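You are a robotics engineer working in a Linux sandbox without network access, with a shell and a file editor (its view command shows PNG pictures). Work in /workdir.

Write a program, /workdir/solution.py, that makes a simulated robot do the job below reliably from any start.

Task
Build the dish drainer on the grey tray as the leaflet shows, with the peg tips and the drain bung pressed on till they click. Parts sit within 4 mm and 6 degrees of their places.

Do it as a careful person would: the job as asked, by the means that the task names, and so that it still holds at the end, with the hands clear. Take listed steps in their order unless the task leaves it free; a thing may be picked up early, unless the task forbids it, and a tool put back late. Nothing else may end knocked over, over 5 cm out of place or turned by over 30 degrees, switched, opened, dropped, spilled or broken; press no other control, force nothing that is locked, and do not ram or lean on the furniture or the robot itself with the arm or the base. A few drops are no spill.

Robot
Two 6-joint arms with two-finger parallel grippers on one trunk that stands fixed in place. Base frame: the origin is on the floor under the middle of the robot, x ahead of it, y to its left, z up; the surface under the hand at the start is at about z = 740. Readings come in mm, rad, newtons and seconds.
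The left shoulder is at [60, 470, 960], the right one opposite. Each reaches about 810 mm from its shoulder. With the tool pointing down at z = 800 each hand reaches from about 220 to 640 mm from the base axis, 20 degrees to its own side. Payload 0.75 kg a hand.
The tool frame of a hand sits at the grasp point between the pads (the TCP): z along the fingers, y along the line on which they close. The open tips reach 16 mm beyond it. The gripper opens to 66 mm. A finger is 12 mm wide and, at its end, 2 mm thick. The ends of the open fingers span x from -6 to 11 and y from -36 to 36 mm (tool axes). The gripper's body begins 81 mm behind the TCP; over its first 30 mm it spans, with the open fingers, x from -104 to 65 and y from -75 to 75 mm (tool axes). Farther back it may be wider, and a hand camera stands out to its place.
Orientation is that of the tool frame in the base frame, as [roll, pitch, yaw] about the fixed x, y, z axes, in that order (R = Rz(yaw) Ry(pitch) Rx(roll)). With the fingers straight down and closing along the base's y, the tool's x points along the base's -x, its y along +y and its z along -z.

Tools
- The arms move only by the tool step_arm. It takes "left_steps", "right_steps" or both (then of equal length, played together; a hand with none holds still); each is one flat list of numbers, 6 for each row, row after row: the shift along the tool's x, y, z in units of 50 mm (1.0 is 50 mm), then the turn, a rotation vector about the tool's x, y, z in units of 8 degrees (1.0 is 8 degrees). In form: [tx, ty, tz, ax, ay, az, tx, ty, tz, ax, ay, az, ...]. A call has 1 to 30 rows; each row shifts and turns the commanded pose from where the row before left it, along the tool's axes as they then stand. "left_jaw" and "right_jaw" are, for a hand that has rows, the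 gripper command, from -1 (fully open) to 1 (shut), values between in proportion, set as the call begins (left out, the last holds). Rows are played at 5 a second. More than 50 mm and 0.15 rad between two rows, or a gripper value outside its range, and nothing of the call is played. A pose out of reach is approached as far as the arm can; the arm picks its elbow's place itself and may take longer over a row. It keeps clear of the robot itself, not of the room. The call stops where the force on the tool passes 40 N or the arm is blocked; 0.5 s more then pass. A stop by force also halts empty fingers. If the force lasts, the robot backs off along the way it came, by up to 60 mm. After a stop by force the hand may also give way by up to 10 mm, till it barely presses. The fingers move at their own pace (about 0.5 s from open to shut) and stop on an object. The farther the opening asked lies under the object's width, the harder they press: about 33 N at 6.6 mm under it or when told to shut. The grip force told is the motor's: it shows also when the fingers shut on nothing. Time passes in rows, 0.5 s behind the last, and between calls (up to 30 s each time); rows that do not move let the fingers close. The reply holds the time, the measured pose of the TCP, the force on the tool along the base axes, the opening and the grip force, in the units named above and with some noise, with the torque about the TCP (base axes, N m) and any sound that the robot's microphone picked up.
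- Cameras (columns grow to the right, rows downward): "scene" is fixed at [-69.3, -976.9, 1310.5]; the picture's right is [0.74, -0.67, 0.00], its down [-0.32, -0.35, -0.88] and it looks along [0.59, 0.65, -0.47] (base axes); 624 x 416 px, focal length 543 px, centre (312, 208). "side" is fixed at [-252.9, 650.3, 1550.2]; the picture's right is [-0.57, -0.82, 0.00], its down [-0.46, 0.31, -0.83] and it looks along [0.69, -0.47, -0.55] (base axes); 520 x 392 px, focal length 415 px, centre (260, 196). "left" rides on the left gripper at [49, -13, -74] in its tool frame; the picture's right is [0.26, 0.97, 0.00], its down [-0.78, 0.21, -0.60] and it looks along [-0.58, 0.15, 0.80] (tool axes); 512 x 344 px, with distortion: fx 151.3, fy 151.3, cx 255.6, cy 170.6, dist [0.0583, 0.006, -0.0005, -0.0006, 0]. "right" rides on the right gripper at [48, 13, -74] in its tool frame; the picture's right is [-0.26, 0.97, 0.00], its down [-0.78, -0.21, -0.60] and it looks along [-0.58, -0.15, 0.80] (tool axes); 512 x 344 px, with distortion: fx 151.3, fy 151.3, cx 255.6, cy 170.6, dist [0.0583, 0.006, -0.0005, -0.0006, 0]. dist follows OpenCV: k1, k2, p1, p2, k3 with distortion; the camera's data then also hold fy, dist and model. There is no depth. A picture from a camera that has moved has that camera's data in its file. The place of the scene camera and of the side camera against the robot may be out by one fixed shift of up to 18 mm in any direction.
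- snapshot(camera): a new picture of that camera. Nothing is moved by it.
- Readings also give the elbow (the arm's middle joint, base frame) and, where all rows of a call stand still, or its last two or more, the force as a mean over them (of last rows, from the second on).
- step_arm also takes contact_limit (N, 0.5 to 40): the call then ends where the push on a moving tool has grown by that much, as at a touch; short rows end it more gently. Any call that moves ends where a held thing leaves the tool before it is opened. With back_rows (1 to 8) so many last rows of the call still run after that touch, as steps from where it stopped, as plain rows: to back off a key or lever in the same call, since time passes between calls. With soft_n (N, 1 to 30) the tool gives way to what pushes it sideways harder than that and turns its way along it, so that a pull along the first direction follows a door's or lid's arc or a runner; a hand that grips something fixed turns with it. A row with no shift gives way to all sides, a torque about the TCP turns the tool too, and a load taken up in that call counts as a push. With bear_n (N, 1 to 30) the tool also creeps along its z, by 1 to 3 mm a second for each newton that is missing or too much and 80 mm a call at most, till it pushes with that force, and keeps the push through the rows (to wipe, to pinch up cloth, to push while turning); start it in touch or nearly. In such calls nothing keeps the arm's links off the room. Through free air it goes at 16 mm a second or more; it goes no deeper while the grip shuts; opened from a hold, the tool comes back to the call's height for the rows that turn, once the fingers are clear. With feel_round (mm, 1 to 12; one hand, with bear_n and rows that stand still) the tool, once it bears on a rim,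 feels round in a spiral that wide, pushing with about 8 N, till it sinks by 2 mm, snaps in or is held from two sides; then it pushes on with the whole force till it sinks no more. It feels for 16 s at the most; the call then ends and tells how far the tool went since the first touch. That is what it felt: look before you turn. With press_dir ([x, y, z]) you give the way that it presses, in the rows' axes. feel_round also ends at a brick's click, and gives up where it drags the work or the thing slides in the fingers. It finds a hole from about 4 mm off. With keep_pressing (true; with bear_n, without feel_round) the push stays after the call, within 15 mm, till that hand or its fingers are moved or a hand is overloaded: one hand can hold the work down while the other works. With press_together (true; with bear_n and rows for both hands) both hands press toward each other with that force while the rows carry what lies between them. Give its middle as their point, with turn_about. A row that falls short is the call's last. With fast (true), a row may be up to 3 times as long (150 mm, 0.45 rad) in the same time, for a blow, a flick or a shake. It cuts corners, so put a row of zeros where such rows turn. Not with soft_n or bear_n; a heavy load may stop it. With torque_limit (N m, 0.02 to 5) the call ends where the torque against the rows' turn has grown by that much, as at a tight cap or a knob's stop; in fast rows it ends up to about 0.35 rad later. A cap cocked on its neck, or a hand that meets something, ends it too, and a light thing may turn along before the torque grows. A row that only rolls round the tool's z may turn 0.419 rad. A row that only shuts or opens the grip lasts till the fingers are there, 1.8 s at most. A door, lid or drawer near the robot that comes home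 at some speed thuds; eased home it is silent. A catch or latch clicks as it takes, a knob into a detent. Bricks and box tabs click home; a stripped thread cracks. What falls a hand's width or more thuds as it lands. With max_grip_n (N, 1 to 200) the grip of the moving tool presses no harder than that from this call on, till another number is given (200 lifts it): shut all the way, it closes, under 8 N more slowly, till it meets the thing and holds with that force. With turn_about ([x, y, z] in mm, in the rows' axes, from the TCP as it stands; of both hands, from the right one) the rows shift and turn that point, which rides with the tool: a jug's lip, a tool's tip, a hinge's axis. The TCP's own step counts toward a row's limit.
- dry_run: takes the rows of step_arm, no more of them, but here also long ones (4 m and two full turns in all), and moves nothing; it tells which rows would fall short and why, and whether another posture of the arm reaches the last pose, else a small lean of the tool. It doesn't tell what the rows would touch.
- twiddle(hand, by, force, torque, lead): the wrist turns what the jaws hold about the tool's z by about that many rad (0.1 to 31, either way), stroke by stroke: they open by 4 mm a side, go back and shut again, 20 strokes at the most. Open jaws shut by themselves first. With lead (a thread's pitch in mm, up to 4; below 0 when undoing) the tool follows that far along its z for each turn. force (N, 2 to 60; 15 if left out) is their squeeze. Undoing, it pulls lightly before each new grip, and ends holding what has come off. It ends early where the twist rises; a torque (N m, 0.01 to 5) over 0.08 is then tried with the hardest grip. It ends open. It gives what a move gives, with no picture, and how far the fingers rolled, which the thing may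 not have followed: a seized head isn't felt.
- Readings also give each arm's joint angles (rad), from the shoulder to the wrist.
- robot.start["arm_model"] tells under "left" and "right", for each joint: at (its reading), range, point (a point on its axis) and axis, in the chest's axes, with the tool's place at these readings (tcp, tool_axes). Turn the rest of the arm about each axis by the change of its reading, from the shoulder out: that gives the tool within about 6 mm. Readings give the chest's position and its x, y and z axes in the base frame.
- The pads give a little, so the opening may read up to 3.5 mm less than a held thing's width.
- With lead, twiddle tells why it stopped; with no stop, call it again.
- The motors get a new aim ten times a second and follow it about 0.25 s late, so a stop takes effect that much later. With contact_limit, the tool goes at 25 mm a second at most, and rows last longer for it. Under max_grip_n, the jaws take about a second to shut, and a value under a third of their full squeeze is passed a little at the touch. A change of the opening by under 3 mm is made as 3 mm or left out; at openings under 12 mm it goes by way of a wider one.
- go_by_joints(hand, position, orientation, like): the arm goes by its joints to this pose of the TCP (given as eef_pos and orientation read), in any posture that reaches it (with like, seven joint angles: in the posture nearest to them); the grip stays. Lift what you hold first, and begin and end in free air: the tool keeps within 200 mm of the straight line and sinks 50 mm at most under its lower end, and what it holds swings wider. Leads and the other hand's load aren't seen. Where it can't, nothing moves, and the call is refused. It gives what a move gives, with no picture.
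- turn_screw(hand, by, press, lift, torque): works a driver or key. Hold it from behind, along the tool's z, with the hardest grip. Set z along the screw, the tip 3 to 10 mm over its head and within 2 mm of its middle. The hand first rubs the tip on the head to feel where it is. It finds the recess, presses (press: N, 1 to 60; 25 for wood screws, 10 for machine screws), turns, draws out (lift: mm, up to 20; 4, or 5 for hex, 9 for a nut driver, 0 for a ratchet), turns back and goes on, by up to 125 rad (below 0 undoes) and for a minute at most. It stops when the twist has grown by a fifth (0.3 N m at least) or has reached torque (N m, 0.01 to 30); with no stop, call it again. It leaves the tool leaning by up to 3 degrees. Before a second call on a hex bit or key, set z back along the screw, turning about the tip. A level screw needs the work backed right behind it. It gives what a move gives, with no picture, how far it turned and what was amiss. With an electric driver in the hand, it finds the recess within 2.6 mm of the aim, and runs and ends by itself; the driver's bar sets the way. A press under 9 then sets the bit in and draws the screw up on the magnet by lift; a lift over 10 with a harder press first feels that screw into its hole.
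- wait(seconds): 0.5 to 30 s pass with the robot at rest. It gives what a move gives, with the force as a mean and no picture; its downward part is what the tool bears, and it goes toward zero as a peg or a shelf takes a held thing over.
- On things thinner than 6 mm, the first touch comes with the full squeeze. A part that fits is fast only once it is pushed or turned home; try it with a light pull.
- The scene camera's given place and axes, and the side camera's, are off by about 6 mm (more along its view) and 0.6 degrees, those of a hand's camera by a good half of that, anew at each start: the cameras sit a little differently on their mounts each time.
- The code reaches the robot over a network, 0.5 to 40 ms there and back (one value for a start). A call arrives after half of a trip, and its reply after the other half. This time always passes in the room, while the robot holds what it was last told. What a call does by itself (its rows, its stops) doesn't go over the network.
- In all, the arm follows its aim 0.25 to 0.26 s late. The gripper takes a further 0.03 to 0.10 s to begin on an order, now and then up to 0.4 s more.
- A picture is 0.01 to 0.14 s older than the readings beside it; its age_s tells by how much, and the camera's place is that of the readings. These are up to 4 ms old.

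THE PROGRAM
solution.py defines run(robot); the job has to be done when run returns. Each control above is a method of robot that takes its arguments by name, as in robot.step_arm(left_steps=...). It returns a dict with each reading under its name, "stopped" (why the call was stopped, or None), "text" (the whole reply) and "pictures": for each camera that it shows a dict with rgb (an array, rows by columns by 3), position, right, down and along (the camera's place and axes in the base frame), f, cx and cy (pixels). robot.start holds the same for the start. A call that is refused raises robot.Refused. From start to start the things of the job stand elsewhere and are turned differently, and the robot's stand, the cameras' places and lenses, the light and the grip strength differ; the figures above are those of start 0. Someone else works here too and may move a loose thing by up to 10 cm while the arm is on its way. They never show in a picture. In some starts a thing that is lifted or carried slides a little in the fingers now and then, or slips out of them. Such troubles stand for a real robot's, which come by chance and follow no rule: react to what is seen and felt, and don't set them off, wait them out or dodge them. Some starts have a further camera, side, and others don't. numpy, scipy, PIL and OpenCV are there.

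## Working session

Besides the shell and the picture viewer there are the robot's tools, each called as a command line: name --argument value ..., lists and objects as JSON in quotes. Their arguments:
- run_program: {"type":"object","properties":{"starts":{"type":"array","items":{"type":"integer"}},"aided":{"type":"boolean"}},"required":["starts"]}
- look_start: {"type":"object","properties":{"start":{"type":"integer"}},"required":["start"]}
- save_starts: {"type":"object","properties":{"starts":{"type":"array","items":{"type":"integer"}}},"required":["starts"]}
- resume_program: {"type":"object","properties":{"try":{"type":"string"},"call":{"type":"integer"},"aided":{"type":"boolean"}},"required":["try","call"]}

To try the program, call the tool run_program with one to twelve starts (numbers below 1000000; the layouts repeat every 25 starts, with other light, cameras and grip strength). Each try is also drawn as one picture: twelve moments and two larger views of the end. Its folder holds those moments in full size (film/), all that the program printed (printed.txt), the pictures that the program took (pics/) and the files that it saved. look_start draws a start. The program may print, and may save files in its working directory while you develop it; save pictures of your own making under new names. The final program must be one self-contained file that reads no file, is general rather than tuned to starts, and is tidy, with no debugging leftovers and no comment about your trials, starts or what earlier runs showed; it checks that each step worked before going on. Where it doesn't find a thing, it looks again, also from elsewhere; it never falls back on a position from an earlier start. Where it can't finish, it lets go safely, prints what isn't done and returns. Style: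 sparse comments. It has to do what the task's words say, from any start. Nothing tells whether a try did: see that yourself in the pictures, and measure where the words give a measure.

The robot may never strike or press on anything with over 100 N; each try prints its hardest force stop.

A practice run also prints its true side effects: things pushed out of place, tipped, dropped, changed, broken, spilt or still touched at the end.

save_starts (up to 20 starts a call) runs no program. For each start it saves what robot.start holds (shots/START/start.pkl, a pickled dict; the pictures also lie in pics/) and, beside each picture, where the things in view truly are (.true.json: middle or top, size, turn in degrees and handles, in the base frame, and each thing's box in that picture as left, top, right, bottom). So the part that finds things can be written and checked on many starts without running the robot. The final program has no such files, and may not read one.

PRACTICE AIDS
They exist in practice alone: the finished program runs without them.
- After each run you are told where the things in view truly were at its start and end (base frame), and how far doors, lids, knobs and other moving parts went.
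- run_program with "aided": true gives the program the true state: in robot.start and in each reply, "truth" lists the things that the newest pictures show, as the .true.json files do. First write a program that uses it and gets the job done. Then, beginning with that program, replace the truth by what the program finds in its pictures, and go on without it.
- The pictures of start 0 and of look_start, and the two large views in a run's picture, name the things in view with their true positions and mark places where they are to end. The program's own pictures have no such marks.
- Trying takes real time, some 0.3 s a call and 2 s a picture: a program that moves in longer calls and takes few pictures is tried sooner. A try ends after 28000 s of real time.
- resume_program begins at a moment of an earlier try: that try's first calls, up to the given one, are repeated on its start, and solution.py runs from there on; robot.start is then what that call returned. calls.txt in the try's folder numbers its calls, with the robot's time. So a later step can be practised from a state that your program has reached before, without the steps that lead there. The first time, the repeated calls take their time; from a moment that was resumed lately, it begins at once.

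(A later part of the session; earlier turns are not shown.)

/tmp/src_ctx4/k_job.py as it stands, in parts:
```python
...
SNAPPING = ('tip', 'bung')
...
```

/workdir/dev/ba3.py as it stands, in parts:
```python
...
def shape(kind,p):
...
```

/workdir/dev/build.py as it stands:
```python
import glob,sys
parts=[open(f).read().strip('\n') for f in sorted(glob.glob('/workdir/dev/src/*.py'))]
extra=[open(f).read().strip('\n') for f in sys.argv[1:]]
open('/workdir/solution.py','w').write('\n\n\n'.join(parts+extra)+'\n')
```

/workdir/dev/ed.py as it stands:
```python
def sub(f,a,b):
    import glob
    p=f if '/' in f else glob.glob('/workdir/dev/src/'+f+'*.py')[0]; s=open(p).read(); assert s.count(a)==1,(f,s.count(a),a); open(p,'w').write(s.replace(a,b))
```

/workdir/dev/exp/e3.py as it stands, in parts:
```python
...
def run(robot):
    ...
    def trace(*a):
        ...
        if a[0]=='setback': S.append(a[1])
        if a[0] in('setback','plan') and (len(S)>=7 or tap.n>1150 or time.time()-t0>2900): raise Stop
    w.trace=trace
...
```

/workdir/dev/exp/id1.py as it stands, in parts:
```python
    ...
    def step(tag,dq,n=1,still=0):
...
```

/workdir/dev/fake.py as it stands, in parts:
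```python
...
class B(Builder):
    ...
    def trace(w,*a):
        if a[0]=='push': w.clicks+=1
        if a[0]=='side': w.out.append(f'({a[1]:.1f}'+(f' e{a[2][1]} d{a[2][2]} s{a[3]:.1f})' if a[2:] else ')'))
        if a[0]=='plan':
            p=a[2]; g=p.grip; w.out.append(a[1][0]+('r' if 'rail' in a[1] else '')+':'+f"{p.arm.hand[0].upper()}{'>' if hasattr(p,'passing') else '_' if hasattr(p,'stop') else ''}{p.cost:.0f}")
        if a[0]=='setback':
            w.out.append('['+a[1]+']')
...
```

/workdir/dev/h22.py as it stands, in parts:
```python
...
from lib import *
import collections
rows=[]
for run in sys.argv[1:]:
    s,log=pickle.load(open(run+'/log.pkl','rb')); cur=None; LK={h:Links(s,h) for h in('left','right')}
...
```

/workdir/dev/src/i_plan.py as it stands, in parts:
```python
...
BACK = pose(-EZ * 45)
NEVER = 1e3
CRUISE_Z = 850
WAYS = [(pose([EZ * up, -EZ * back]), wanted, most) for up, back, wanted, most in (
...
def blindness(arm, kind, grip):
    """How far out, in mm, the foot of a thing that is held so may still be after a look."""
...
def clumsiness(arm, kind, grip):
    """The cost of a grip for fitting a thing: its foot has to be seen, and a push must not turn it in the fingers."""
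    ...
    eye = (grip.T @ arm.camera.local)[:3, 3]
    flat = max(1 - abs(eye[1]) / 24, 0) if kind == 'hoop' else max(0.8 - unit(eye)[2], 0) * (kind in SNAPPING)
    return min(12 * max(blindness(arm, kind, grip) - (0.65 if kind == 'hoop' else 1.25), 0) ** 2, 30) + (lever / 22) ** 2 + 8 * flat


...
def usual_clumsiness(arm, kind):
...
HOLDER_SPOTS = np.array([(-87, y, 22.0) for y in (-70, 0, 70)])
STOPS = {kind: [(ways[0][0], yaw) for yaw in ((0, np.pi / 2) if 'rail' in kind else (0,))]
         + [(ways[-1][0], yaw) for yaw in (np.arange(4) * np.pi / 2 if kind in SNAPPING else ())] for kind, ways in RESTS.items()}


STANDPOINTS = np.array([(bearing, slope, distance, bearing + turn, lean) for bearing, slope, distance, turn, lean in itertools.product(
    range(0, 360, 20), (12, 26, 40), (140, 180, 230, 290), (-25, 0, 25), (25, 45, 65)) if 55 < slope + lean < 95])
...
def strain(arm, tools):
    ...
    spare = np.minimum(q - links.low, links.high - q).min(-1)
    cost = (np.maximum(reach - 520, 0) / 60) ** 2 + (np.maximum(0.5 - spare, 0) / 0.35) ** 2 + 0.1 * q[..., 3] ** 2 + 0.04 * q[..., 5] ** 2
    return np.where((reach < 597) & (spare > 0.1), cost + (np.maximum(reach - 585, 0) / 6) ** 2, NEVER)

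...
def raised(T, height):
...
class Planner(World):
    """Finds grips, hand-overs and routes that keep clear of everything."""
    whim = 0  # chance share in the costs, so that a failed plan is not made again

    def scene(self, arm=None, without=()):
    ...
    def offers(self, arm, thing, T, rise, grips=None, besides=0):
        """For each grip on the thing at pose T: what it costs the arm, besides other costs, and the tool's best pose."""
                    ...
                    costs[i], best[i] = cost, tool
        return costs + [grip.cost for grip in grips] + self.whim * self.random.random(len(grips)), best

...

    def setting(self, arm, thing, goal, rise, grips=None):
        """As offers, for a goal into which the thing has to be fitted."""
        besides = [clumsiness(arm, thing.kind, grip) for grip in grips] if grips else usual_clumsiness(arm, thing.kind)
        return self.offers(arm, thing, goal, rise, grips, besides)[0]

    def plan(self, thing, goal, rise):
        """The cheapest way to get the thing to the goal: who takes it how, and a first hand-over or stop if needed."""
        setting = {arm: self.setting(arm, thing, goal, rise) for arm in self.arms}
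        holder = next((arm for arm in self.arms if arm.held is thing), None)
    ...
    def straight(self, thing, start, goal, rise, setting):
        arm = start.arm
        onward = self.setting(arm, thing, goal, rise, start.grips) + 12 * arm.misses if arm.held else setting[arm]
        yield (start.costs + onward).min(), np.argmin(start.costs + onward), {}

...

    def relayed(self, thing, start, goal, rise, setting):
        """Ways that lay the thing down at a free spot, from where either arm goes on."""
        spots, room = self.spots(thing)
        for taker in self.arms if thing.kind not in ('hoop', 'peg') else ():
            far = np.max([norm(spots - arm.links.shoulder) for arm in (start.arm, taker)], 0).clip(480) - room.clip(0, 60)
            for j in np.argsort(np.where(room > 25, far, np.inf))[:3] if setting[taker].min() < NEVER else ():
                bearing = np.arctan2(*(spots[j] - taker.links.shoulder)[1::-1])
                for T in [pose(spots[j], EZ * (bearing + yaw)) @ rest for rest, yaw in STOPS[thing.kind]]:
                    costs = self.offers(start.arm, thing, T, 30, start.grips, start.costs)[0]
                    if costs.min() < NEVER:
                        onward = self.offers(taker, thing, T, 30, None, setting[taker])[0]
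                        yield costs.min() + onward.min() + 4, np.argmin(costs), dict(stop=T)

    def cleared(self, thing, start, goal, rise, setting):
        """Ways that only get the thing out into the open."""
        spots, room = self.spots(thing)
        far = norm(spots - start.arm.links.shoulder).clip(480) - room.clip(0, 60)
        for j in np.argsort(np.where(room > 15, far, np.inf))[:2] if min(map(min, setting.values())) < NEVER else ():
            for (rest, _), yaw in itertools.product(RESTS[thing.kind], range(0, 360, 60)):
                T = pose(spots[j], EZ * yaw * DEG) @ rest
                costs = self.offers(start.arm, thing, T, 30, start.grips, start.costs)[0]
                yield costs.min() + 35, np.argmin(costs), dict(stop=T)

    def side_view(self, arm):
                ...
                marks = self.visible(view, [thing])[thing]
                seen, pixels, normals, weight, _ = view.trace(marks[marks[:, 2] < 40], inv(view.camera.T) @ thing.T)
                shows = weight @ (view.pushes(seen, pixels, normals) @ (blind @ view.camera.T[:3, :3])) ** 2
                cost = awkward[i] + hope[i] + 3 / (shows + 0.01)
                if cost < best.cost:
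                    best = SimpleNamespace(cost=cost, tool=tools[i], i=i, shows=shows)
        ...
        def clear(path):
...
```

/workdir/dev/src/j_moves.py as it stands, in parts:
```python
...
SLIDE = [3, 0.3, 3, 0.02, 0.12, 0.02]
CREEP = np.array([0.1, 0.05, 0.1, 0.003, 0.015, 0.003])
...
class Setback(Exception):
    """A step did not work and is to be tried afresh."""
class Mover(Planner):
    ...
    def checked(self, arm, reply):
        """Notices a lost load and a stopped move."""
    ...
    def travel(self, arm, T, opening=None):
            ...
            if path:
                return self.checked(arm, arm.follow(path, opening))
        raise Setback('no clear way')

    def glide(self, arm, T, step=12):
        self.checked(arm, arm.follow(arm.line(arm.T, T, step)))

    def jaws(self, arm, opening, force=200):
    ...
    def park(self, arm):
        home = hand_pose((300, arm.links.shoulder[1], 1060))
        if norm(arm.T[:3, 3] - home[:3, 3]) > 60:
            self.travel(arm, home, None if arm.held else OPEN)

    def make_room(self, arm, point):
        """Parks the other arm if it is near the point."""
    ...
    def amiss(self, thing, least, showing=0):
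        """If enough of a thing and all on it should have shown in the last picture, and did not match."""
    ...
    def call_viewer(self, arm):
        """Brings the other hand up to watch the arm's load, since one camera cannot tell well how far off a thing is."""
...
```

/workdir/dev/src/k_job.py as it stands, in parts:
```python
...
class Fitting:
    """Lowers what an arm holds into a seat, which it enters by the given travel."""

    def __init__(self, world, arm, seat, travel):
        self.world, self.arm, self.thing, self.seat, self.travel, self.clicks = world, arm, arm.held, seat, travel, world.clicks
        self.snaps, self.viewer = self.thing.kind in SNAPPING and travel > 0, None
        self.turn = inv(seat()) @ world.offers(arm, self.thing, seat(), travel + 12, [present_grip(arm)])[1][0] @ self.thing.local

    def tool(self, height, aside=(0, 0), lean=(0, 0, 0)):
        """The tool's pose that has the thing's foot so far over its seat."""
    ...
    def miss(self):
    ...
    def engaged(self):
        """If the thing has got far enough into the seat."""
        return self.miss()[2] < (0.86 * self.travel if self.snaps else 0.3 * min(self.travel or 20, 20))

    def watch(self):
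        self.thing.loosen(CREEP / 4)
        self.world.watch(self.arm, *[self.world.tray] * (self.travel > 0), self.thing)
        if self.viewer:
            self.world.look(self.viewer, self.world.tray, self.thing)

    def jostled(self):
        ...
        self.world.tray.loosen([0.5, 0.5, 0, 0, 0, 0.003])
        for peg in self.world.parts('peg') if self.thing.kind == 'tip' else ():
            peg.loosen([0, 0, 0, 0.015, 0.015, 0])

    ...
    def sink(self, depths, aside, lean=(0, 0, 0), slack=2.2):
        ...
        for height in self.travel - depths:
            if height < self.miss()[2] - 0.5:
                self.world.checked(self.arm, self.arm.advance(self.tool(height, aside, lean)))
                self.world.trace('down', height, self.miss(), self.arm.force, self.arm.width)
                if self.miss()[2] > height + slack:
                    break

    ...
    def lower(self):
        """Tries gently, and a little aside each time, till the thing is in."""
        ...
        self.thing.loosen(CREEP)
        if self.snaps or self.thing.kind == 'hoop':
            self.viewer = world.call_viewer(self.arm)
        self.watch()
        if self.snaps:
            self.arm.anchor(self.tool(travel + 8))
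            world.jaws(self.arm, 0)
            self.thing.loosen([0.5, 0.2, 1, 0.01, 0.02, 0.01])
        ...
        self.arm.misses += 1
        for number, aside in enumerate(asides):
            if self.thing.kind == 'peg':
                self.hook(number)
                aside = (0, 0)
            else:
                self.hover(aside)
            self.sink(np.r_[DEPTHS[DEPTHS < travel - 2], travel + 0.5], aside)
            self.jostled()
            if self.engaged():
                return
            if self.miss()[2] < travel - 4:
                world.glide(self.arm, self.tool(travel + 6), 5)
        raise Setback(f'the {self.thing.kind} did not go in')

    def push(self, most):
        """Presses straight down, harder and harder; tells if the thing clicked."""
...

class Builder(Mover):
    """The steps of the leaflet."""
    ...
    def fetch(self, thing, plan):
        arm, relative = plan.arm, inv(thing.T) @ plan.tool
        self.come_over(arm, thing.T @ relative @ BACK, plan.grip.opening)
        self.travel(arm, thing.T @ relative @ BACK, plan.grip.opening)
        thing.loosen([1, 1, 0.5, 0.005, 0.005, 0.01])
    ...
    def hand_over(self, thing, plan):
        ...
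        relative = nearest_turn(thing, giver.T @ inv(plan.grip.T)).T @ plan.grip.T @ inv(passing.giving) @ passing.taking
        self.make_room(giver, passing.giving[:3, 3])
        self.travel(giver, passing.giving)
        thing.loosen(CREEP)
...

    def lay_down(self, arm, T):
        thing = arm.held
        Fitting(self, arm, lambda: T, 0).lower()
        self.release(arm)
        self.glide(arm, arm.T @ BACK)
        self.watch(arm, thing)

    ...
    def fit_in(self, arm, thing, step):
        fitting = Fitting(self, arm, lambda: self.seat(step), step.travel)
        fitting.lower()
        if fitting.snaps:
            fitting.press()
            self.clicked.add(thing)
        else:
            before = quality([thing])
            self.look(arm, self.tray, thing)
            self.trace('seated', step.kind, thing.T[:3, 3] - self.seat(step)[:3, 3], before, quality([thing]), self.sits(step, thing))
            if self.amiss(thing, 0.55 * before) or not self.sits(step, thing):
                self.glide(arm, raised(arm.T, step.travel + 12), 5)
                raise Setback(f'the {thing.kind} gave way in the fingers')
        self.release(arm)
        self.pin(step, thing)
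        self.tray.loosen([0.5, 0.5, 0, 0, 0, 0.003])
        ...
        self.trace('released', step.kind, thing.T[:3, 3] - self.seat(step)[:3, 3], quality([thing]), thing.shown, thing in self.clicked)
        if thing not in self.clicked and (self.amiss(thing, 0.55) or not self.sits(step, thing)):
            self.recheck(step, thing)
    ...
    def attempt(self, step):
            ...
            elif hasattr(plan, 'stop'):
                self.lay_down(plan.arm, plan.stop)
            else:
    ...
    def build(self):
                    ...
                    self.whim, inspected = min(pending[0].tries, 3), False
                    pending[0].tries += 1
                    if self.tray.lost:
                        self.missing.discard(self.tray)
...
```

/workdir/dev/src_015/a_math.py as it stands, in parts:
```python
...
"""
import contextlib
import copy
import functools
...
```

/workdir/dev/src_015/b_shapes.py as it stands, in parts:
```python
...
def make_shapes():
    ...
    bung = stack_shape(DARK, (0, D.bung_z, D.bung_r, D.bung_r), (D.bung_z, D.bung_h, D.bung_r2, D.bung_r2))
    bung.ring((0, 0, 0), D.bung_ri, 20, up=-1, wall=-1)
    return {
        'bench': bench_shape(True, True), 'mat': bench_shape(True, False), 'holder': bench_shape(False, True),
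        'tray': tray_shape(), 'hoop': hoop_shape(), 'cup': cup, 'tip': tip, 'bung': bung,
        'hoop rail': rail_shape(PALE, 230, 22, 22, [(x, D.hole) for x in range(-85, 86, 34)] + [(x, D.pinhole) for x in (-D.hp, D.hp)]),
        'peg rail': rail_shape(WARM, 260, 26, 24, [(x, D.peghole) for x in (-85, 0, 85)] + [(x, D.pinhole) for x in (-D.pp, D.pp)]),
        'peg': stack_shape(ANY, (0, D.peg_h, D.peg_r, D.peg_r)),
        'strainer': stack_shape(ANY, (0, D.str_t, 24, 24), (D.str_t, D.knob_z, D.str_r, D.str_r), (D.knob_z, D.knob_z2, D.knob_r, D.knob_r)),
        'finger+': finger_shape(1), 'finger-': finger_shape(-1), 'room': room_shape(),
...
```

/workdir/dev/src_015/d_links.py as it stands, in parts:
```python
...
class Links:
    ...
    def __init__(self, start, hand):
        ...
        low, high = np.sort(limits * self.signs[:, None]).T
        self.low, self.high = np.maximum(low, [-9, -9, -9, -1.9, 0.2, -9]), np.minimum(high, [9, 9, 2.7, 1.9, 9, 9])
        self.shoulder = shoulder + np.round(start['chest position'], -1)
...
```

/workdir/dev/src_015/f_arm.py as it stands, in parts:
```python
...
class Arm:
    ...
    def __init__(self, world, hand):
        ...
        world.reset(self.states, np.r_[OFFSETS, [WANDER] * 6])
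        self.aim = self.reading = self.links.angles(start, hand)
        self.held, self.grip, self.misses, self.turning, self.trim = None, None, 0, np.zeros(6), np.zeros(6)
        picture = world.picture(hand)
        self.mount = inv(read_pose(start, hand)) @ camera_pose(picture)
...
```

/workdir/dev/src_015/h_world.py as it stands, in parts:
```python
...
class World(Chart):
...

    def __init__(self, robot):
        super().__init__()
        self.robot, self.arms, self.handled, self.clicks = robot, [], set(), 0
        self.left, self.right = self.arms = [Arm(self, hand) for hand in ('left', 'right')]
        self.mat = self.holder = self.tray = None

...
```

```bash
cd /workdir; cat > dev/ch1.py <<'EOF'
from ed import sub
# --- limits
sub('d_', "[-9, -9, -9, -1.9, 0.2, -9]", "[-9, -9, -9, -1.9, 0.12, -9]")
sub('i_', "    return np.where((reach < 597) & (spare > 0.1), cost + (np.maximum(reach - 585, 0) / 6) ** 2, NEVER)",
"""    cost += (np.maximum(reach - 585, 0) / 6) ** 2 + (np.maximum(0.22 - spare, 0) / 0.05) ** 2
    return np.where((reach < 597) & (spare > 0.1), cost, NEVER)""")
sub('i_', "(np.maximum(0.5 - spare, 0) / 0.35) ** 2", "(np.maximum(0.55 - spare, 0) / 0.35) ** 2")
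# --- clumsiness
sub('i_', """    flat = max(1 - abs(eye[1]) / 24, 0) if kind == 'hoop' else max(0.8 - unit(eye)[2], 0) * (kind in SNAPPING)
    return min(12 * max(blindness(arm, kind, grip) - (0.65 if kind == 'hoop' else 1.25), 0) ** 2, 30) + (lever / 22) ** 2 + 8 * flat
""", """    blind = min(12 * max(blindness(arm, kind, grip) - (0.65 if kind == 'hoop' else 1.25), 0) ** 2, 30)
    if kind == 'hoop':  # edge on, one leg hides the other; from too far aside, the legs mirror the rail
        blind += 8 * max(1 - abs(eye[1]) / 24, 0) + min(80 * max(abs(eye[1]) / max(eye[2], 1) - 0.3, 0), 20)
    return blind + (lever / 22) ** 2 + 8 * max(0.8 - unit(eye)[2], 0) * (kind in SNAPPING)


def slippage(arm):
    \"\"\"The cost of how far the held thing has slid and turned in the fingers.\"\"\"
    thing, pinch = arm.held, pose(EZ * arm.grip.depth)
    point = inv(thing.local) @ pinch
    shift, turn = offset(arm.grip.T @ pinch, point)
    by_the_top = thing.kind in SNAPPING and point[2, 3] > thing.shape.probes[:, 2].max()
    return ((norm(shift) / 6) ** 2 + (norm(turn) / 0.15) ** 2) * ('rail' not in thing.kind) + BADLY * by_the_top
""")
sub('i_', "NEVER = 1e3\n", "BADLY, NEVER = 25, 1e3\n")
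sub('i_', '''    def setting(self, arm, thing, goal, rise, grips=None):
        """As offers, for a goal into which the thing has to be fitted."""
        besides = [clumsiness(arm, thing.kind, grip) for grip in grips] if grips else usual_clumsiness(arm, thing.kind)
        return self.offers(arm, thing, goal, rise, grips, besides)[0]

''', '')
sub('i_', "setting = {arm: self.setting(arm, thing, goal, rise) for arm in self.arms}",
 "setting = {arm: self.offers(arm, thing, goal, rise, None, usual_clumsiness(arm, thing.kind))[0] for arm in self.arms}")
sub('i_', """        arm = start.arm
        onward = self.setting(arm, thing, goal, rise, start.grips) + 12 * arm.misses if arm.held else setting[arm]
""", """        arm, onward = start.arm, setting[start.arm]
        if arm.held:
            onward = self.offers(arm, thing, goal, rise, start.grips, clumsiness(arm, thing.kind, arm.grip) + slippage(arm) + 12 * arm.misses)[0]
""")
# --- wear
sub('i_', '''    whim = 0  # chance share in the costs, so that a failed plan is not made again
''', '''
    def __init__(self, robot):
        super().__init__(robot)
        self.whim, self.worn = 0, collections.Counter()  # added costs, so that a failed plan is not made again
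''')
sub('a_', "import contextlib\n", "import collections\nimport contextlib\n")
sub('i_', "return costs + [grip.cost for grip in grips] + self.whim * self.random.random(len(grips)), best",
 "return costs + [grip.cost + self.worn[arm, id(grip)] for grip in grips] + self.whim * self.random.random(len(grips)), best")
sub('k_', """        arm, relative = plan.arm, inv(thing.T) @ plan.tool
""", """        arm, relative = plan.arm, inv(thing.T) @ plan.tool
        self.worn[arm, id(plan.grip)] += 1
""")
sub('k_', """        self.make_room(giver, passing.giving[:3, 3])
""", """        self.worn[taker, id(passing.grip)] += 1.5
        self.make_room(giver, passing.giving[:3, 3])
""")
sub('k_', """                    pending[0].tries += 1
""", """                    if not pending[0].tries:
                        self.worn.clear()
                    pending[0].tries += 1
""")
# --- home
sub('j_', """                return self.checked(arm, arm.follow(path, opening))
        raise Setback('no clear way')
""", """                return self.checked(arm, arm.follow(path, opening))
        if T is arm.home or norm(arm.T[:3, 3] - arm.home[:3, 3]) < 60:
            raise Setback('no clear way')
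        self.travel(arm, arm.home)
        self.travel(arm, T, opening)
""")
sub('j_', """        home = hand_pose((300, arm.links.shoulder[1], 1060))
        if norm(arm.T[:3, 3] - home[:3, 3]) > 60:
            self.travel(arm, home, None if arm.held else OPEN)
""", """        if norm(arm.T[:3, 3] - arm.home[:3, 3]) > 60:
            self.travel(arm, arm.home, None if arm.held else OPEN)
""")
sub('f_', """        self.aim = self.reading = self.links.angles(start, hand)
""", """        self.aim = self.reading = self.links.angles(start, hand)
        self.home = pose((300, self.links.shoulder[1], 1060), EY * np.pi)
""")
# --- stops
sub('i_', """STOPS = {kind: [(ways[0][0], yaw) for yaw in ((0, np.pi / 2) if 'rail' in kind else (0,))]
         + [(ways[-1][0], yaw) for yaw in (np.arange(4) * np.pi / 2 if kind in SNAPPING else ())] for kind, ways in RESTS.items()}


""", """QUARTERS = about(2, np.arange(4) * np.pi / 2)
STOPS = {kind: [(T, T) for T in QUARTERS[:1 + ('rail' in kind)] @ ways[0][0]] for kind, ways in RESTS.items()}  # as let go, as it then lies
for snapping in SNAPPING:
    STOPS[snapping] += [(T, T) for T in QUARTERS @ RESTS[snapping][-1][0]] + [(T, pose()) for T in QUARTERS @ lying(snapping, EX * 30 * DEG)]
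""")
sub('i_', '''    def relayed(self, thing, start, goal, rise, setting):
        """Ways that lay the thing down at a free spot, from where either arm goes on."""
        spots, room = self.spots(thing)
        for taker in self.arms if thing.kind not in ('hoop', 'peg') else ():
            far = np.max([norm(spots - arm.links.shoulder) for arm in (start.arm, taker)], 0).clip(480) - room.clip(0, 60)
            for j in np.argsort(np.where(room > 25, far, np.inf))[:3] if setting[taker].min() < NEVER else ():
                bearing = np.arctan2(*(spots[j] - taker.links.shoulder)[1::-1])
                for T in [pose(spots[j], EZ * (bearing + yaw)) @ rest for rest, yaw in STOPS[thing.kind]]:
                    costs = self.offers(start.arm, thing, T, 30, start.grips, start.costs)[0]
                    if costs.min() < NEVER:
                        onward = self.offers(taker, thing, T, 30, None, setting[taker])[0]
                        yield costs.min() + onward.min() + 4, np.argmin(costs), dict(stop=T)

    def cleared(self, thing, start, goal, rise, setting):
        """Ways that only get the thing out into the open."""
        spots, room = self.spots(thing)
        far = norm(spots - start.arm.links.shoulder).clip(480) - room.clip(0, 60)
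        for j in np.argsort(np.where(room > 15, far, np.inf))[:2] if min(map(min, setting.values())) < NEVER else ():
            for (rest, _), yaw in itertools.product(RESTS[thing.kind], range(0, 360, 60)):
                T = pose(spots[j], EZ * yaw * DEG) @ rest
                costs = self.offers(start.arm, thing, T, 30, start.grips, start.costs)[0]
                yield costs.min() + 35, np.argmin(costs), dict(stop=T)
''', '''    def free_stops(self, thing, arms, stops):
        """Yields for each spot, the best for these arms first, those of the stops there that are clear of all else."""
        spots, room = self.spots(thing)
        far = np.max([norm(spots - arm.links.shoulder) for arm in arms], 0).clip(480) - room.clip(max=60) + 150 * (room < 25)
        others, body = Solid(self.known([thing]) + [placed('stand', pose())]), Solid([placed(thing.kind, pose())])
        for j in np.argsort(far):
            bearing = np.arctan2(*(spots[j] - arms[-1].links.shoulder)[1::-1]) if thing.kind in ROUND else 0
            free = [(T, rest) for T, rest in pose(spots[j], EZ * bearing) @ np.array(stops)
                    if room[j] > 25 or (others.gap(body, T) > 15 and self.on_mat(carry(T, body.probes[:, :3])).min() > 0)]
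            if free:
                yield free

    def relayed(self, thing, start, goal, rise, setting):
        """Ways that lay the thing down at a free spot, from where either arm goes on."""
        for taker in [arm for arm in self.arms if setting[arm].min() < NEVER and thing.kind not in ('hoop', 'peg')]:
            for T, rest in sum(itertools.islice(self.free_stops(thing, [start.arm, taker], STOPS[thing.kind]), 3), []):
                costs = self.offers(start.arm, thing, T, 30, start.grips, start.costs)[0]
                if costs.min() < NEVER:
                    onward = self.offers(taker, thing, rest, 30, None, setting[taker])[0]
                    yield costs.min() + onward.min() + 4 + 3 * (T != rest).any(), np.argmin(costs), dict(stop=T, rest=rest)

    def cleared(self, thing, start, goal, rise, setting):
        """Ways that only get the thing out into the open, and as upright as can be."""
        stops = [(T, T) for rest, _ in RESTS[thing.kind] for T in about(2, np.arange(6) * FULL / 6) @ rest]
        for T, _ in sum(itertools.islice(self.free_stops(thing, [start.arm], stops), 2 * (min(map(min, setting.values())) < NEVER)), []):
            costs = self.offers(start.arm, thing, T, 30, start.grips, start.costs)[0]
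            yield costs.min() + 40 - 5 * T[2, 2], np.argmin(costs), dict(stop=T, rest=T)
''')
sub('k_', '''    def lay_down(self, arm, T):
        thing = arm.held
        Fitting(self, arm, lambda: T, 0).lower()
        self.release(arm)
        self.glide(arm, arm.T @ BACK)
''', '''    def lay_down(self, arm, T, rest):
        """Lets go of what the hand holds at a pose, from which it comes to rest in another."""
        thing = arm.held
        Fitting(self, arm, lambda: T, 0).lower()
        self.release(arm)
        thing.local = inv(self.mat.T) @ rest @ inv(T) @ thing.T
        self.glide(arm, arm.T @ BACK)
''')
sub('k_', "self.lay_down(plan.arm, plan.stop)", "self.lay_down(plan.arm, plan.stop, plan.rest)")
# --- peg foot
sub('b_', "    bung.ring((0, 0, 0), D.bung_ri, 20, up=-1, wall=-1)\n", """    bung.ring((0, 0, 0), D.bung_ri, 20, up=-1, wall=-1)
    peg = stack_shape(ANY, (0, D.peg_h, D.peg_r, D.peg_r))
    peg.marks[peg.marks[:, 2] == 0, 15] = WARM
""")
sub('b_', "        'peg': stack_shape(ANY, (0, D.peg_h, D.peg_r, D.peg_r)),\n", "")
sub('b_', "'cup': cup, 'tip': tip, 'bung': bung,", "'peg': peg, 'cup': cup, 'tip': tip, 'bung': bung,")
# --- side view per foot
sub('i_', """                seen, pixels, normals, weight, _ = view.trace(marks[marks[:, 2] < 40], inv(view.camera.T) @ thing.T)
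                shows = weight @ (view.pushes(seen, pixels, normals) @ (blind @ view.camera.T[:3, :3])) ** 2
                cost = awkward[i] + hope[i] + 3 / (shows + 0.01)
""", """                seen, pixels, normals, weight, _ = view.trace(marks, inv(view.camera.T) @ thing.T)
                weight *= (marks[:, 2] < 40) * (view.pushes(seen, pixels, normals) @ (blind @ view.camera.T[:3, :3])) ** 2
                shows = weight.sum() if thing.kind in ROUND + ('peg',) else 2 * min(weight @ (marks[:, 0] * side > 0) for side in (1, -1))
                cost = awkward[i] + hope[i] + 3 / (shows + 0.01)
""")
# --- fitting
sub('k_', '''    def __init__(self, world, arm, seat, travel):
        self.world, self.arm, self.thing, self.seat, self.travel, self.clicks = world, arm, arm.held, seat, travel, world.clicks
        self.snaps, self.viewer = self.thing.kind in SNAPPING and travel > 0, None
''', '''    def __init__(self, world, arm, seat, travel, on=()):
        self.world, self.arm, self.thing, self.seat, self.travel, self.clicks = world, arm, arm.held, seat, travel, world.clicks
        self.snaps, self.viewer, self.pegs = self.thing.kind in SNAPPING and travel > 0, None, [t for t in on if t.kind == 'peg']
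''')
sub('k_', """        return self.miss()[2] < (0.86 * self.travel if self.snaps else 0.3 * min(self.travel or 20, 20))

    def watch(self):
        self.thing.loosen(CREEP / 4)
        self.world.watch(self.arm, *[self.world.tray] * (self.travel > 0), self.thing)
        if self.viewer:
            self.world.look(self.viewer, self.world.tray, self.thing)
""", """        return self.miss()[2] < (0.86 * self.travel if self.snaps else np.clip(self.travel - 6, 6, 11))

    def watch(self):
        world = self.world
        self.thing.loosen(CREEP / 4)
        world.watch(self.arm, *[world.tray] * (self.travel > 0), self.thing)
        if self.viewer:
            world.look(self.viewer, world.tray, self.thing)
        for peg in self.pegs:
            if world.amiss(peg, 0.38, 18):
                peg.lost = True
                raise Setback('the peg is not where it was')
        if self.travel and slippage(self.arm) >= BADLY:
            raise Setback(f'the {self.thing.kind} is held badly')
""")
sub('k_', """        for peg in self.world.parts('peg') if self.thing.kind == 'tip' else ():
""", """        for peg in self.pegs:
""")
sub('k_', """            if height < self.miss()[2] - 0.5:
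""", """            before = self.miss()[2]
            if height < before - 0.5:
""")
sub('k_', "                if self.miss()[2] > height + slack:\n", "                if self.miss()[2] > max(height + slack, min(self.travel - 1.5, before - 1)):\n")
sub('k_', """        if self.snaps or self.thing.kind == 'hoop':
            self.viewer = world.call_viewer(self.arm)
""", """        if self.snaps:
            self.viewer = world.call_viewer(self.arm)
""")
sub('k_', """        for number, aside in enumerate(asides):
            if self.thing.kind == 'peg':
""", """        for number, aside in enumerate(asides):
            if number == 2 and not self.viewer:
                world.glide(self.arm, self.tool(travel + 12), 5)
                self.viewer = world.call_viewer(self.arm)
                self.thing.loosen(np.divide(SLIDE, 3) * bool(self.viewer))
                self.watch()
            if self.thing.kind == 'peg':
""")
sub('k_', """            if self.engaged():
                return
            if self.miss()[2] < travel - 4:
""", """            if self.engaged() and (self.press() if self.snaps else not travel or self.stands()):
                return
            if self.miss()[2] < travel - 4:
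""")
a=open('/workdir/dev/src/k_job.py').read()
i,j=a.index('    def push(self, most):'),a.index('class Builder')
a=a[:i]+'''    def stands(self):
        """Looks if the thing is really in, and has not given way in the fingers instead."""
        world, thing, before = self.world, self.thing, quality([self.thing])
        world.look(self.arm, world.tray, thing)
        shift, turn = offset(self.seat() @ nearest_turn(thing, self.seat()) @ pose(thing.shape.middle), thing.T @ pose(thing.shape.middle))
        world.trace('seated', thing.kind, self.miss(), before, quality([thing]), shift, turn / DEG)
        return not world.amiss(thing, 0.55 * before) and self.engaged() and norm(shift[:2]) < 3.5 and norm(turn) < 6 * DEG

    def press(self):
        """Presses straight down, harder and harder, unless the thing only stands on the rim; tells if it clicked."""
        world, arm, T, drift = self.world, self.arm, self.tool(0), np.zeros(3)
        for force in range(6, 31, 4):
            reply = arm.advance(pose(-drift) @ raised(T, arm.T[2, 3] - T[2, 3] - 1), arm.push_for(-EZ * force, self.thing.T[:3, 3]))
            drift += (arm.T - T)[:3, 3] * [0.6, 0.6, 0]
            world.trace('push', force, arm.T[:3, 3] - T[:3, 3], arm.force, arm.width, reply['text'])
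            if world.clicks > self.clicks or not -4 < self.miss()[2] < 7.5:
                break
        arm.anchor(raised(T, self.miss()[2]))
        self.jostled()
        if world.clicks == self.clicks and force > 6:
            world.glide(arm, self.tool(self.travel + 12), 5)
            self.thing.loosen(SLIDE)
            raise Setback(f'the {self.thing.kind} did not click')
        return world.clicks > self.clicks


'''+a[j:]
open('/workdir/dev/src/k_job.py','w').write(a)
sub('k_', """        fitting = Fitting(self, arm, lambda: self.seat(step), step.travel)
        fitting.lower()
        if fitting.snaps:
            fitting.press()
            self.clicked.add(thing)
        else:
            before = quality([thing])
            self.look(arm, self.tray, thing)
            self.trace('seated', step.kind, thing.T[:3, 3] - self.seat(step)[:3, 3], before, quality([thing]), self.sits(step, thing))
            if self.amiss(thing, 0.55 * before) or not self.sits(step, thing):
                self.glide(arm, raised(arm.T, step.travel + 12), 5)
                raise Setback(f'the {thing.kind} gave way in the fingers')
        self.release(arm)
""", """        fitting = Fitting(self, arm, lambda: self.seat(step), step.travel, [under.part for under in step.on])
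        fitting.lower()
        if fitting.snaps:
            self.clicked.add(thing)
        short = fitting.miss()[2] > 3.5
        self.release(arm)
""")
sub('k_', "if thing not in self.clicked and (self.amiss(thing, 0.55) or not self.sits(step, thing)):",
 "if not fitting.snaps and (short or self.amiss(thing, 0.55) or not self.sits(step, thing)):")
EOF
python dev/ch1.py && sed -i 's/len(S)>=7 or tap.n>1150 or time.time()-t0>2900/len(S)>=10 or tap.n>1500 or time.time()-t0>3500/' dev/exp/e3.py && cat dev/lib.py | head -20 && (python dev/fake.py 0 1 2 3 4 5 6 7 8 9 10 11 12 > /tmp/f1.txt 2>&1 & python dev/fake.py 13 14 15 16 17 18 20 21 22 23 24 19 > /tmp/f2.txt 2>&1; wait; cat /tmp/f1.txt /tmp/f2.txt | cut -c1-420)
```

```text
import glob,os,sys,pickle,time
os.environ.setdefault('OMP_NUM_THREADS','1'); os.environ.setdefault('OPENBLAS_NUM_THREADS','1')
sys.path.insert(0,'/workdir/dev')
for _f in sorted(glob.glob('/workdir/dev/src/*.py')): exec(compile(open(_f).read(),_f,'exec'))
from show import sheet
np.set_printoptions(precision=2,suppress=True,linewidth=170)
def overlay(chart,view,z=2,things=None,crop=None):
    im=cv2.resize(view.rgb,None,fx=z,fy=z,interpolation=cv2.INTER_CUBIC)
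    for t,m in chart.visible(view,things or chart.things).items():
        _,u,n,w,_=view.trace(m,inv(view.camera.T)@t.T)
        for p in u[w>0]: cv2.circle(im,tuple(int(k) for k in np.rint(((p+.5)*z-.5)*8)),5+z,(255,0,255),-1,cv2.LINE_AA,3)
    return im if crop is None else im[crop[1]*z:crop[3]*z,crop[0]*z:crop[2]*z]
Still running in the background as job /tmp/bash_jobs.1000/7c0d3ad3a166 (pid 29047).
```

```bash
cat /tmp/f1.txt /tmp/f2.txt | sed 's/ e[0-9]* d[0-9]* s[0-9.]*//g' | cut -c1-330
```

```text
0 hr:R0 hr:R0 pr:R0 h:R7 h:R8 h:R15 h:L>16 h:R8 h:L>13 h:R3 h:L>11 h:R3 p:R0 p:R1 p:R3 t:R1 (3.7) t:R3 (4.9) t:R6 (14.0) b:R0 (14.0) [the bung is held badly] b:R_6 b:R1 (14.0) [the bung is held badly] b:R_8 b:R4 (14.0) [the bung is held badly] b:R_12 b:R7 (14.0) [the bung is held badly] pending 3 calls 457 rows 1901 44s
1 hr:R0 hr:R0 pr:R1 h:L>11 h:R6 h:L>13 h:R6 h:L>13 h:R6 h:L>12 h:R6 h:L>12 h:R6 h:L>12 h:R6 p:R1 p:R3 p:L3 t:R7 (8.9) t:L_6 t:L_8 t:R2 (1.9) t:R3 (14.0) b:R2 (5.3) [the bung is held badly] b:R_9 b:R4 (5.3) [the bung is held badly] b:R_14 b:R7 (5.3) [the bung is held badly] b:R_17 b:R9 (5.3) [the bung is held badly] pending 3 cal
2 hr:R0 hr:R0 pr:R0 h:R7 h:R8 h:R15 h:L>16 h:R3 h:L>13 h:R3 h:L>11 h:R3 p:R0 p:R1 p:R3 t:R1 (3.7) t:R3 (12.2) t:R7 (14.0) b:R1 (12.8) [the bung is held badly] b:R_7 b:R1 (14.0) [the bung is held badly] b:R_8 b:R5 (12.8) [the bung is held badly] b:R_13 b:R5 (12.8) [the bung is held badly] pending 3 calls 470 rows 2131 48s
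3 hr:R0 hr:R0 pr:R0 h:R7 h:R8 h:L>14 h:R6 h:L>14 h:R6 h:L>13 h:R3 h:L>11 h:R3 p:R0 p:R1 p:R3 t:R1 (6.5) t:R3 (5.0) t:R6 (14.0) b:R0 (14.0) [the bung is held badly] b:R_6 b:R2 (14.0) [the bung is held badly] b:R_7 b:R4 (14.0) [the bung is held badly] b:R_12 b:R4 (14.0) [the bung is held badly] pending 3 calls 472 rows 2018 46s
4 hr:R0 hr:R0 pr:R1 h:R9 h:L>15 h:R8 h:L>14 h:R4 h:L>12 h:R4 h:L>12 h:R4 h:L>15 h:R9 p:R1 p:R2 p:L>6 p:R2 t:R4 (14.0) t:L_6 t:L_8 t:R2 (10.5) t:R3 (14.0) b:R1 (8.5) [the bung is held badly] b:R_7 b:R1 (8.4) [the bung is held badly] b:R_8 b:R4 (8.4) [the bung is held badly] b:R_12 b:R5 (8.5) [the bung is held badly] pending 3 cal
5 hr:R0 hr:R0 pr:R0 h:R7 h:R8 h:R13 h:L>16 h:R8 h:L>13 h:R3 h:L>11 h:R3 p:R0 p:R1 p:R3 t:R3 (12.8) t:R3 (11.7) t:R6 (14.0) b:R0 (14.0) [the bung is held badly] b:R_7 b:R1 (14.0) [the bung is held badly] b:R_8 b:R3 (14.0) [the bung is held badly] b:R_12 b:R6 (14.0) [the bung is held badly] pending 3 calls 461 rows 1979 46s
6 hr:R3 hr:R1 pr:R0 h:L12 h:L12 h:L11 h:L10 h:L10 h:L9 p:R2 p:L5 p:L3 t:L_7 t:L_11 t:L_13 t:R3 (2.5) t:R6 (8.2) t:R7 (10.3) b:R2 (5.4) [the bung is held badly] b:R_7 b:R1 (5.4) [the bung is held badly] b:R_8 b:R3 (5.4) [the bung is held badly] b:R_11 b:R4 (5.4) [the bung is held badly] pending 3 calls 488 rows 2316 64s
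7 hr:R0 hr:R0 pr:R0 h:R7 h:R8 h:L>13 h:R5 h:L>13 h:R5 h:L>13 h:R3 h:L>11 h:R3 p:R0 p:R1 p:R3 t:R1 (6.3) t:R3 (14.0) t:R6 (14.0) b:R0 (14.0) [the bung is held badly] b:R_6 b:R2 (14.0) [the bung is held badly] b:R_7 b:R4 (14.0) [the bung is held badly] b:R_10 b:R5 (14.0) [the bung is held badly] pending 3 calls 470 rows 1982 42s
8 hr:R1 hr:R0 pr:R2 h:L9 h:L>13 h:R4 h:L>12 h:R4 h:L>12 h:R4 h:L>12 h:R4 h:L>14 h:R8 p:R2 p:R4 p:L>6 p:R2 t:R3 (3.6) t:L_8 t:L_11 t:R3 (4.2) t:R6 (14.0) b:R1 (6.0) [the bung is held badly] b:R_6 b:R2 (7.3) [the bung is held badly] b:R_9 b:R3 (6.0) [the bung is held badly] b:R_11 b:R6 (6.3) [the bung is held badly] pending 3 call
9 hr:R0 hr:R0 pr:R1 h:R8 h:L>16 h:R9 h:L>14 h:R4 h:L>12 h:R4 h:L>12 h:R4 h:L>16 h:R10 p:R1 p:R2 p:R5 t:R4 (14.0) t:R7 (7.0) t:L_6 t:R2 (5.9) b:R1 (8.0) [the bung is held badly] b:R_6 b:R2 (9.3) [the bung is held badly] b:R_9 b:R4 (8.0) [the bung is held badly] b:R_10 b:R6 (8.0) [the bung is held badly] pending 3 calls 520 rows 2
10 hr:R0 hr:R>12 hr:L>6 hr:R1 pr:R0 h:R7 h:R8 h:R16 h:L>16 h:R8 h:L>13 h:R3 h:L>11 h:R3 p:R0 p:R1 p:R3 t:R1 (3.7) t:R3 (4.6) t:R5 (14.0) b:R0 (14.0) [the bung is held badly] b:R_6 b:R1 (14.0) [the bung is held badly] b:R_10 b:R6 (14.0) [the bung is held badly] b:R_8 b:R6 (14.0) [the bung is held badly] pending 3 calls 487 rows 2
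11 hr:R5 hr:R1 pr:R0 h:L>18 h:R11 h:L>15 h:R10 h:L>14 h:R5 h:L>13 h:R8 h:L>13 h:R8 h:L>13 h:R8 p:L>6 p:R2 p:L>6 p:R2 p:L>6 p:R2 t:R2 (5.5) t:L_7 t:L_8 t:R2 (3.5) t:R4 (13.0) b:R0 (7.8) [the bung is held badly] b:R_6 b:R1 (6.1) [the bung is held badly] b:R_10 b:R4 (7.8) [the bung is held badly] b:R_10 b:R6 (7.8) [the bung is held
12 hr:R0 hr:R0 pr:R0 h:R5 h:R6 h:R7 h:R8 h:L>12 h:R4 h:L>15 h:R8 p:R0 p:R1 p:R2 t:R0 (4.1) t:R2 (7.0) t:R5 (14.0) b:R1 (14.0) [the bung is held badly] b:R_6 b:R2 (9.5) [the bung is held badly] b:R_8 b:R5 (9.5) [the bung is held badly] b:R_11 b:R7 (9.5) [the bung is held badly] pending 3 calls 463 rows 2118 40s
13 hr:R>12 hr:L>6 hr:R2 hr:R0 pr:R0 h:L>11 h:R5 h:L>14 h:R9 h:L>13 h:R9 h:L>13 h:R9 h:L>13 h:R9 h:L>13 h:R9 p:R2 p:L3 p:L1 t:R5 (4.4) t:L5 (4.2) t:L3 (2.9) b:R2 (3.4) [the bung is held badly] b:R_9 b:R4 (3.4) [the bung is held badly] b:R_13 b:R7 (3.4) [the bung is held badly] b:R_16 b:R7 (4.9) [the bung is held badly] pending 3 
14 hr:R0 hr:R0 pr:R0 h:R7 h:R7 h:R8 h:L>14 h:R6 h:L>12 h:R3 h:L>15 h:R8 p:R0 p:R1 p:R2 t:R1 (3.9) t:R2 (14.0) t:R5 (14.0) b:R0 (14.0) [the bung is held badly] b:R_6 b:R1 (14.0) [the bung is held badly] b:R_7 b:R5 (14.0) [the bung is held badly] b:R_13 b:R5 (14.0) [the bung is held badly] pending 3 calls 460 rows 1946 45s
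15 hr:R0 hr:R0 pr:R0 h:R5 h:R6 h:R7 h:R7 h:R15 h:L>11 h:R3 p:R0 p:R0 p:R1 t:R1 (4.0) t:R1 (10.3) t:R3 (14.0) b:R0 (14.0) [the bung is held badly] b:R_6 b:R1 (14.0) [the bung is held badly] b:R_9 b:R4 (14.0) [the bung is held badly] b:R_11 b:R8 (14.0) [the bung is held badly] pending 3 calls 434 rows 1682 42s
16 hr:R0 hr:R0 pr:R0 h:R5 h:R6 h:R7 h:R7 h:L>12 h:R3 h:L>15 h:R8 p:R0 p:R1 p:R2 t:R1 (4.0) t:R2 (6.2) t:R5 (14.0) b:R1 (14.0) [the bung is held badly] b:R_7 b:R2 (14.0) [the bung is held badly] b:R_9 b:R4 (14.0) [the bung is held badly] b:R_13 b:R6 (14.0) [the bung is held badly] pending 3 calls 453 rows 1989 48s
17 hr:R0 hr:R0 pr:R0 h:R7 h:R8 h:L>14 h:R7 h:L>15 h:R7 h:L>13 h:R3 h:L>11 h:R3 p:R1 p:R1 p:R3 t:R_25 t:R3 (13.6) t:R7 (14.0) t:R10 (13.7) b:R0 (14.0) [the bung is held badly] b:R_6 b:R3 (14.0) [the bung is held badly] b:R_8 b:R3 (14.0) [the bung is held badly] b:R_10 b:R5 (14.0) [the bung is held badly] pending 3 calls 496 rows 
18 hr:R0 hr:R0 pr:R0 h:R7 h:R8 h:R14 h:L>17 h:R8 h:L>13 h:R4 h:L>11 h:R4 p:R0 p:R1 p:R3 t:R3 (3.8) t:R7 (2.5) t:R5 (4.0) b:R1 (3.5) [the bung is held badly] b:R_7 b:R1 (4.5) [the bung is held badly] b:R_9 b:R4 (3.5) [the bung is held badly] b:R_10 b:R6 (3.5) [the bung is held badly] pending 3 calls 475 rows 2306 49s
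20 hr:R1 hr:R0 pr:R0 h:R7 h:R9 h:L>15 h:R7 h:L>14 h:R6 h:L>13 h:R6 h:L>12 h:R6 p:R0 p:R1 p:R3 t:R3 (5.3) t:R2 (3.9) t:R5 (14.0) b:R0 (6.5) [the bung is held badly] b:R_6 b:R2 (5.5) [the bung is held badly] b:R_8 b:R5 (6.5) [the bung is held badly] b:R_11 b:R5 (5.5) [the bung is held badly] pending 3 calls 490 rows 2575 49s
21 hr:R1 hr:R6 pr:R2 h:L12 h:L>14 h:R4 h:L>13 h:R4 h:L>12 h:R4 h:L>12 h:R4 h:L>16 h:R9 p:R3 p:R5 p:L>6 p:R2 t:R7 (3.9) t:L_8 t:L_11 t:R3 (5.8) t:R6 (10.5) b:R1 (6.2) [the bung is held badly] b:R_7 b:R2 (7.1) [the bung is held badly] b:R_7 b:R4 (6.2) [the bung is held badly] b:R_11 b:R5 (6.2) [the bung is held badly] pending 3 ca
22 hr:R1 hr:R0 pr:R0 h:R8 h:R13 h:L>14 h:R6 h:L>13 h:R6 h:L>13 h:R6 h:L>12 h:R6 p:R0 p:R1 p:R3 t:R1 (6.1) t:R3 (6.8) t:R5 (14.0) b:R0 (6.8) [the bung is held badly] b:R_6 b:R2 (5.5) [the bung is held badly] b:R_8 b:R3 (6.8) [the bung is held badly] b:R_12 b:R5 (5.5) [the bung is held badly] pending 3 calls 491 rows 2589 45s
23 hr:R2 hr:R3 pr:R0 h:L>14 h:R6 h:L>14 h:R6 h:L>13 h:R3 h:L>12 h:R3 h:L>12 h:R3 h:L>11 h:R3 p:L3 p:L>6 p:R2 p:L>6 p:R2 t:R2 (2.4) t:L_8 t:L_11 t:R3 (5.3) t:R6 (14.0) b:R10 (3.2) [the bung is held badly] b:R_16 b:R13 (3.2) [the bung is held badly] b:R_20 b:R16 (3.2) [the bung is held badly] b:R_24 b:R18 (3.2) [the bung is held b
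24 hr:R>12 hr:L>4 hr:R1 hr:R0 pr:R0 h:R7 h:R7 h:R12 h:L>16 h:R8 h:L>13 h:R3 h:L>16 h:R10 p:R0 p:R1 p:R3 t:R1 (3.7) t:R3 (3.9) t:R5 (14.0) b:R0 (14.0) [the bung is held badly] b:R_6 b:R1 (14.0) [the bung is held badly] b:R_10 b:R6 (14.0) [the bung is held badly] b:R_8 b:R6 (14.0) [the bung is held badly] pending 3 calls 483 rows 
19 hr:R1 hr:R0 pr:R5 h:L>10 h:R5 h:L13 h:L>13 h:R9 h:L12 h:L8 h:L8 p:L2 p:L1 p:L0 t:L4 (5.5) t:L2 (3.4) t:L1 (2.0) [no bung can be brought there] [no bung can be brought there] [no bung can be brought there] [no bung can be brought there] pending 3 calls 378 rows 1537 34s
```

```bash
cd /workdir; python - <<'EOF'
import sys; sys.path.insert(0,'dev')
from ed import sub
sub('i_', "point[2, 3] > thing.shape.probes[:, 2].max()", "point[2, 3] > thing.shape.marks[:, 2].max()")
sub('/workdir/dev/fake.py', """        if a[0]=='setback':""", """            if a[1]=='hoop' and not hasattr(p,'passing'):
                e=(g.T@p.arm.camera.local)[:3,3]; w.out[-1]+=f'/{abs(e[1])/e[2]:.2f}'
            if hasattr(p,'stop'): w.out[-1]+=f'@{p.stop[0,3]:.0f},{p.stop[1,3]:.0f},{np.degrees(np.arccos(p.stop[2,2])):.0f}'
        if a[0]=='setback':""")
sub('/workdir/dev/fake.py', """+(f' e{a[2][1]} d{a[2][2]} s{a[3]:.1f})' if a[2:] else ')'))""", "+')')")
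EOF
(python dev/fake.py 8 6 > /tmp/f1.txt 2>&1 & python dev/fake.py 0 17 > /tmp/f2.txt 2>&1; wait; cat /tmp/f1.txt /tmp/f2.txt | cut -c1-520)
```

```text
8 hr:R1 hr:R0 pr:R2 h:L9/0.25 h:L>13 h:R4/0.22 h:L>12 h:R4/0.22 h:L>12 h:R4/0.22 h:L>12 h:R4/0.22 h:L>14 h:R8/0.25 p:R2 p:R4 p:L>6 p:R2 t:R3 (3.6) t:L_8@341,80,0 t:L_11@341,150,0 t:R3 (4.2) t:R6 (14.0) b:R1 (6.0) c:R0 s:R0 pending 0 calls 538 rows 2543 60s
6 hr:R3 hr:R1 pr:R0 h:L12/0.19 h:L12/0.19 h:L11/0.24 h:L10/0.24 h:L10/0.24 h:L9/0.24 p:R2 p:L5 p:L3 t:L_7@282,89,0 t:L_11@409,126,0 t:L_13@280,159,0 t:R3 (2.5) t:R6 (8.2) t:R7 (10.3) b:R2 (5.4) c:R0 s:R1 pending 0 calls 488 rows 2203 49s
0 hr:R0 hr:R0 pr:R0 h:R7/0.21 h:R8/0.21 h:R15/0.21 h:L>16 h:R8/0.16 h:L>13 h:R3/0.21 h:L>11 h:R3/0.21 p:R0 p:R1 p:R3 t:R1 (3.7) t:R3 (4.9) t:R6 (14.0) b:R0 (14.0) c:R1 s:R0 pending 0 calls 458 rows 1846 35s
17 hr:R0 hr:R0 pr:R0 h:R7/0.23 h:R8/0.23 h:L>14 h:R7/0.27 h:L>15 h:R7/0.27 h:L>13 h:R3/0.23 h:L>11 h:R3/0.23 p:R1 p:R1 p:R3 t:R_25@446,-535,90 t:R3 (13.6) t:R7 (14.0) t:R10 (13.7) b:R0 (14.0) c:R2 s:R0 pending 0 calls 499 rows 2226 48s
```

```bash
cd /workdir; python - <<'EOF'
import sys; sys.path.insert(0,'dev')
from ed import sub
sub('k_', """        for _ in range(6):
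            free = [arm.held for arm in self.arms if arm.held] or sorted(self.free(step.kind), key=lambda t: (
                not self.sits(step, t), t.parent is self.holder, self.failures.get(t, 0), t.T[1, 3]))
""", """        free = [arm.held for arm in self.arms if arm.held] or sorted(self.free(step.kind), key=lambda t: (
            not self.sits(step, t), t.parent is self.holder, self.failures[t], t.T[1, 3]))
        for _ in range(6):
""")
sub('k_', """            self.failures[thing] = self.failures.get(thing, 0) + 1
""", """            free = [thing]
            self.failures[thing] += 1
""")
sub('k_', "set(), set(), {}, []", "set(), set(), collections.Counter(), []")
EOF
(python dev/fake.py 6 > /tmp/f1.txt 2>&1 & python dev/fake.py 23 > /tmp/f2.txt 2>&1; wait; cat /tmp/f1.txt /tmp/f2.txt | cut -c1-520); python dev/build.py dev/exp/log.py dev/exp/e3.py; rm -rf dev/src_016; cp -r dev/src dev/src_016
```

```text
6 hr:R3 hr:R1 pr:R0 h:L12/0.19 h:L12/0.19 h:L11/0.24 h:L10/0.24 h:L10/0.24 h:L9/0.24 p:R2 p:L5 p:L3 t:L_7@282,89,0 t:R3 (2.5) t:L6 (3.5) t:L5 (2.9) b:R2 (5.4) c:R0 s:R1 pending 0 calls 454 rows 2060 41s
23 hr:R2 hr:R3 pr:R0 h:L>14 h:R6/0.28 h:L>14 h:R6/0.28 h:L>13 h:R3/0.23 h:L>12 h:R3/0.23 h:L>12 h:R3/0.23 h:L>11 h:R3/0.23 p:L3 p:L>6 p:R2 p:L>6 p:R2 t:R2 (2.4) t:L_8@391,45,0 t:R3 (5.3) t:L_8@391,45,0 t:R3 (4.0) b:R10 (3.2) c:R3 s:R1 pending 0 calls 568 rows 2875 56s
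```

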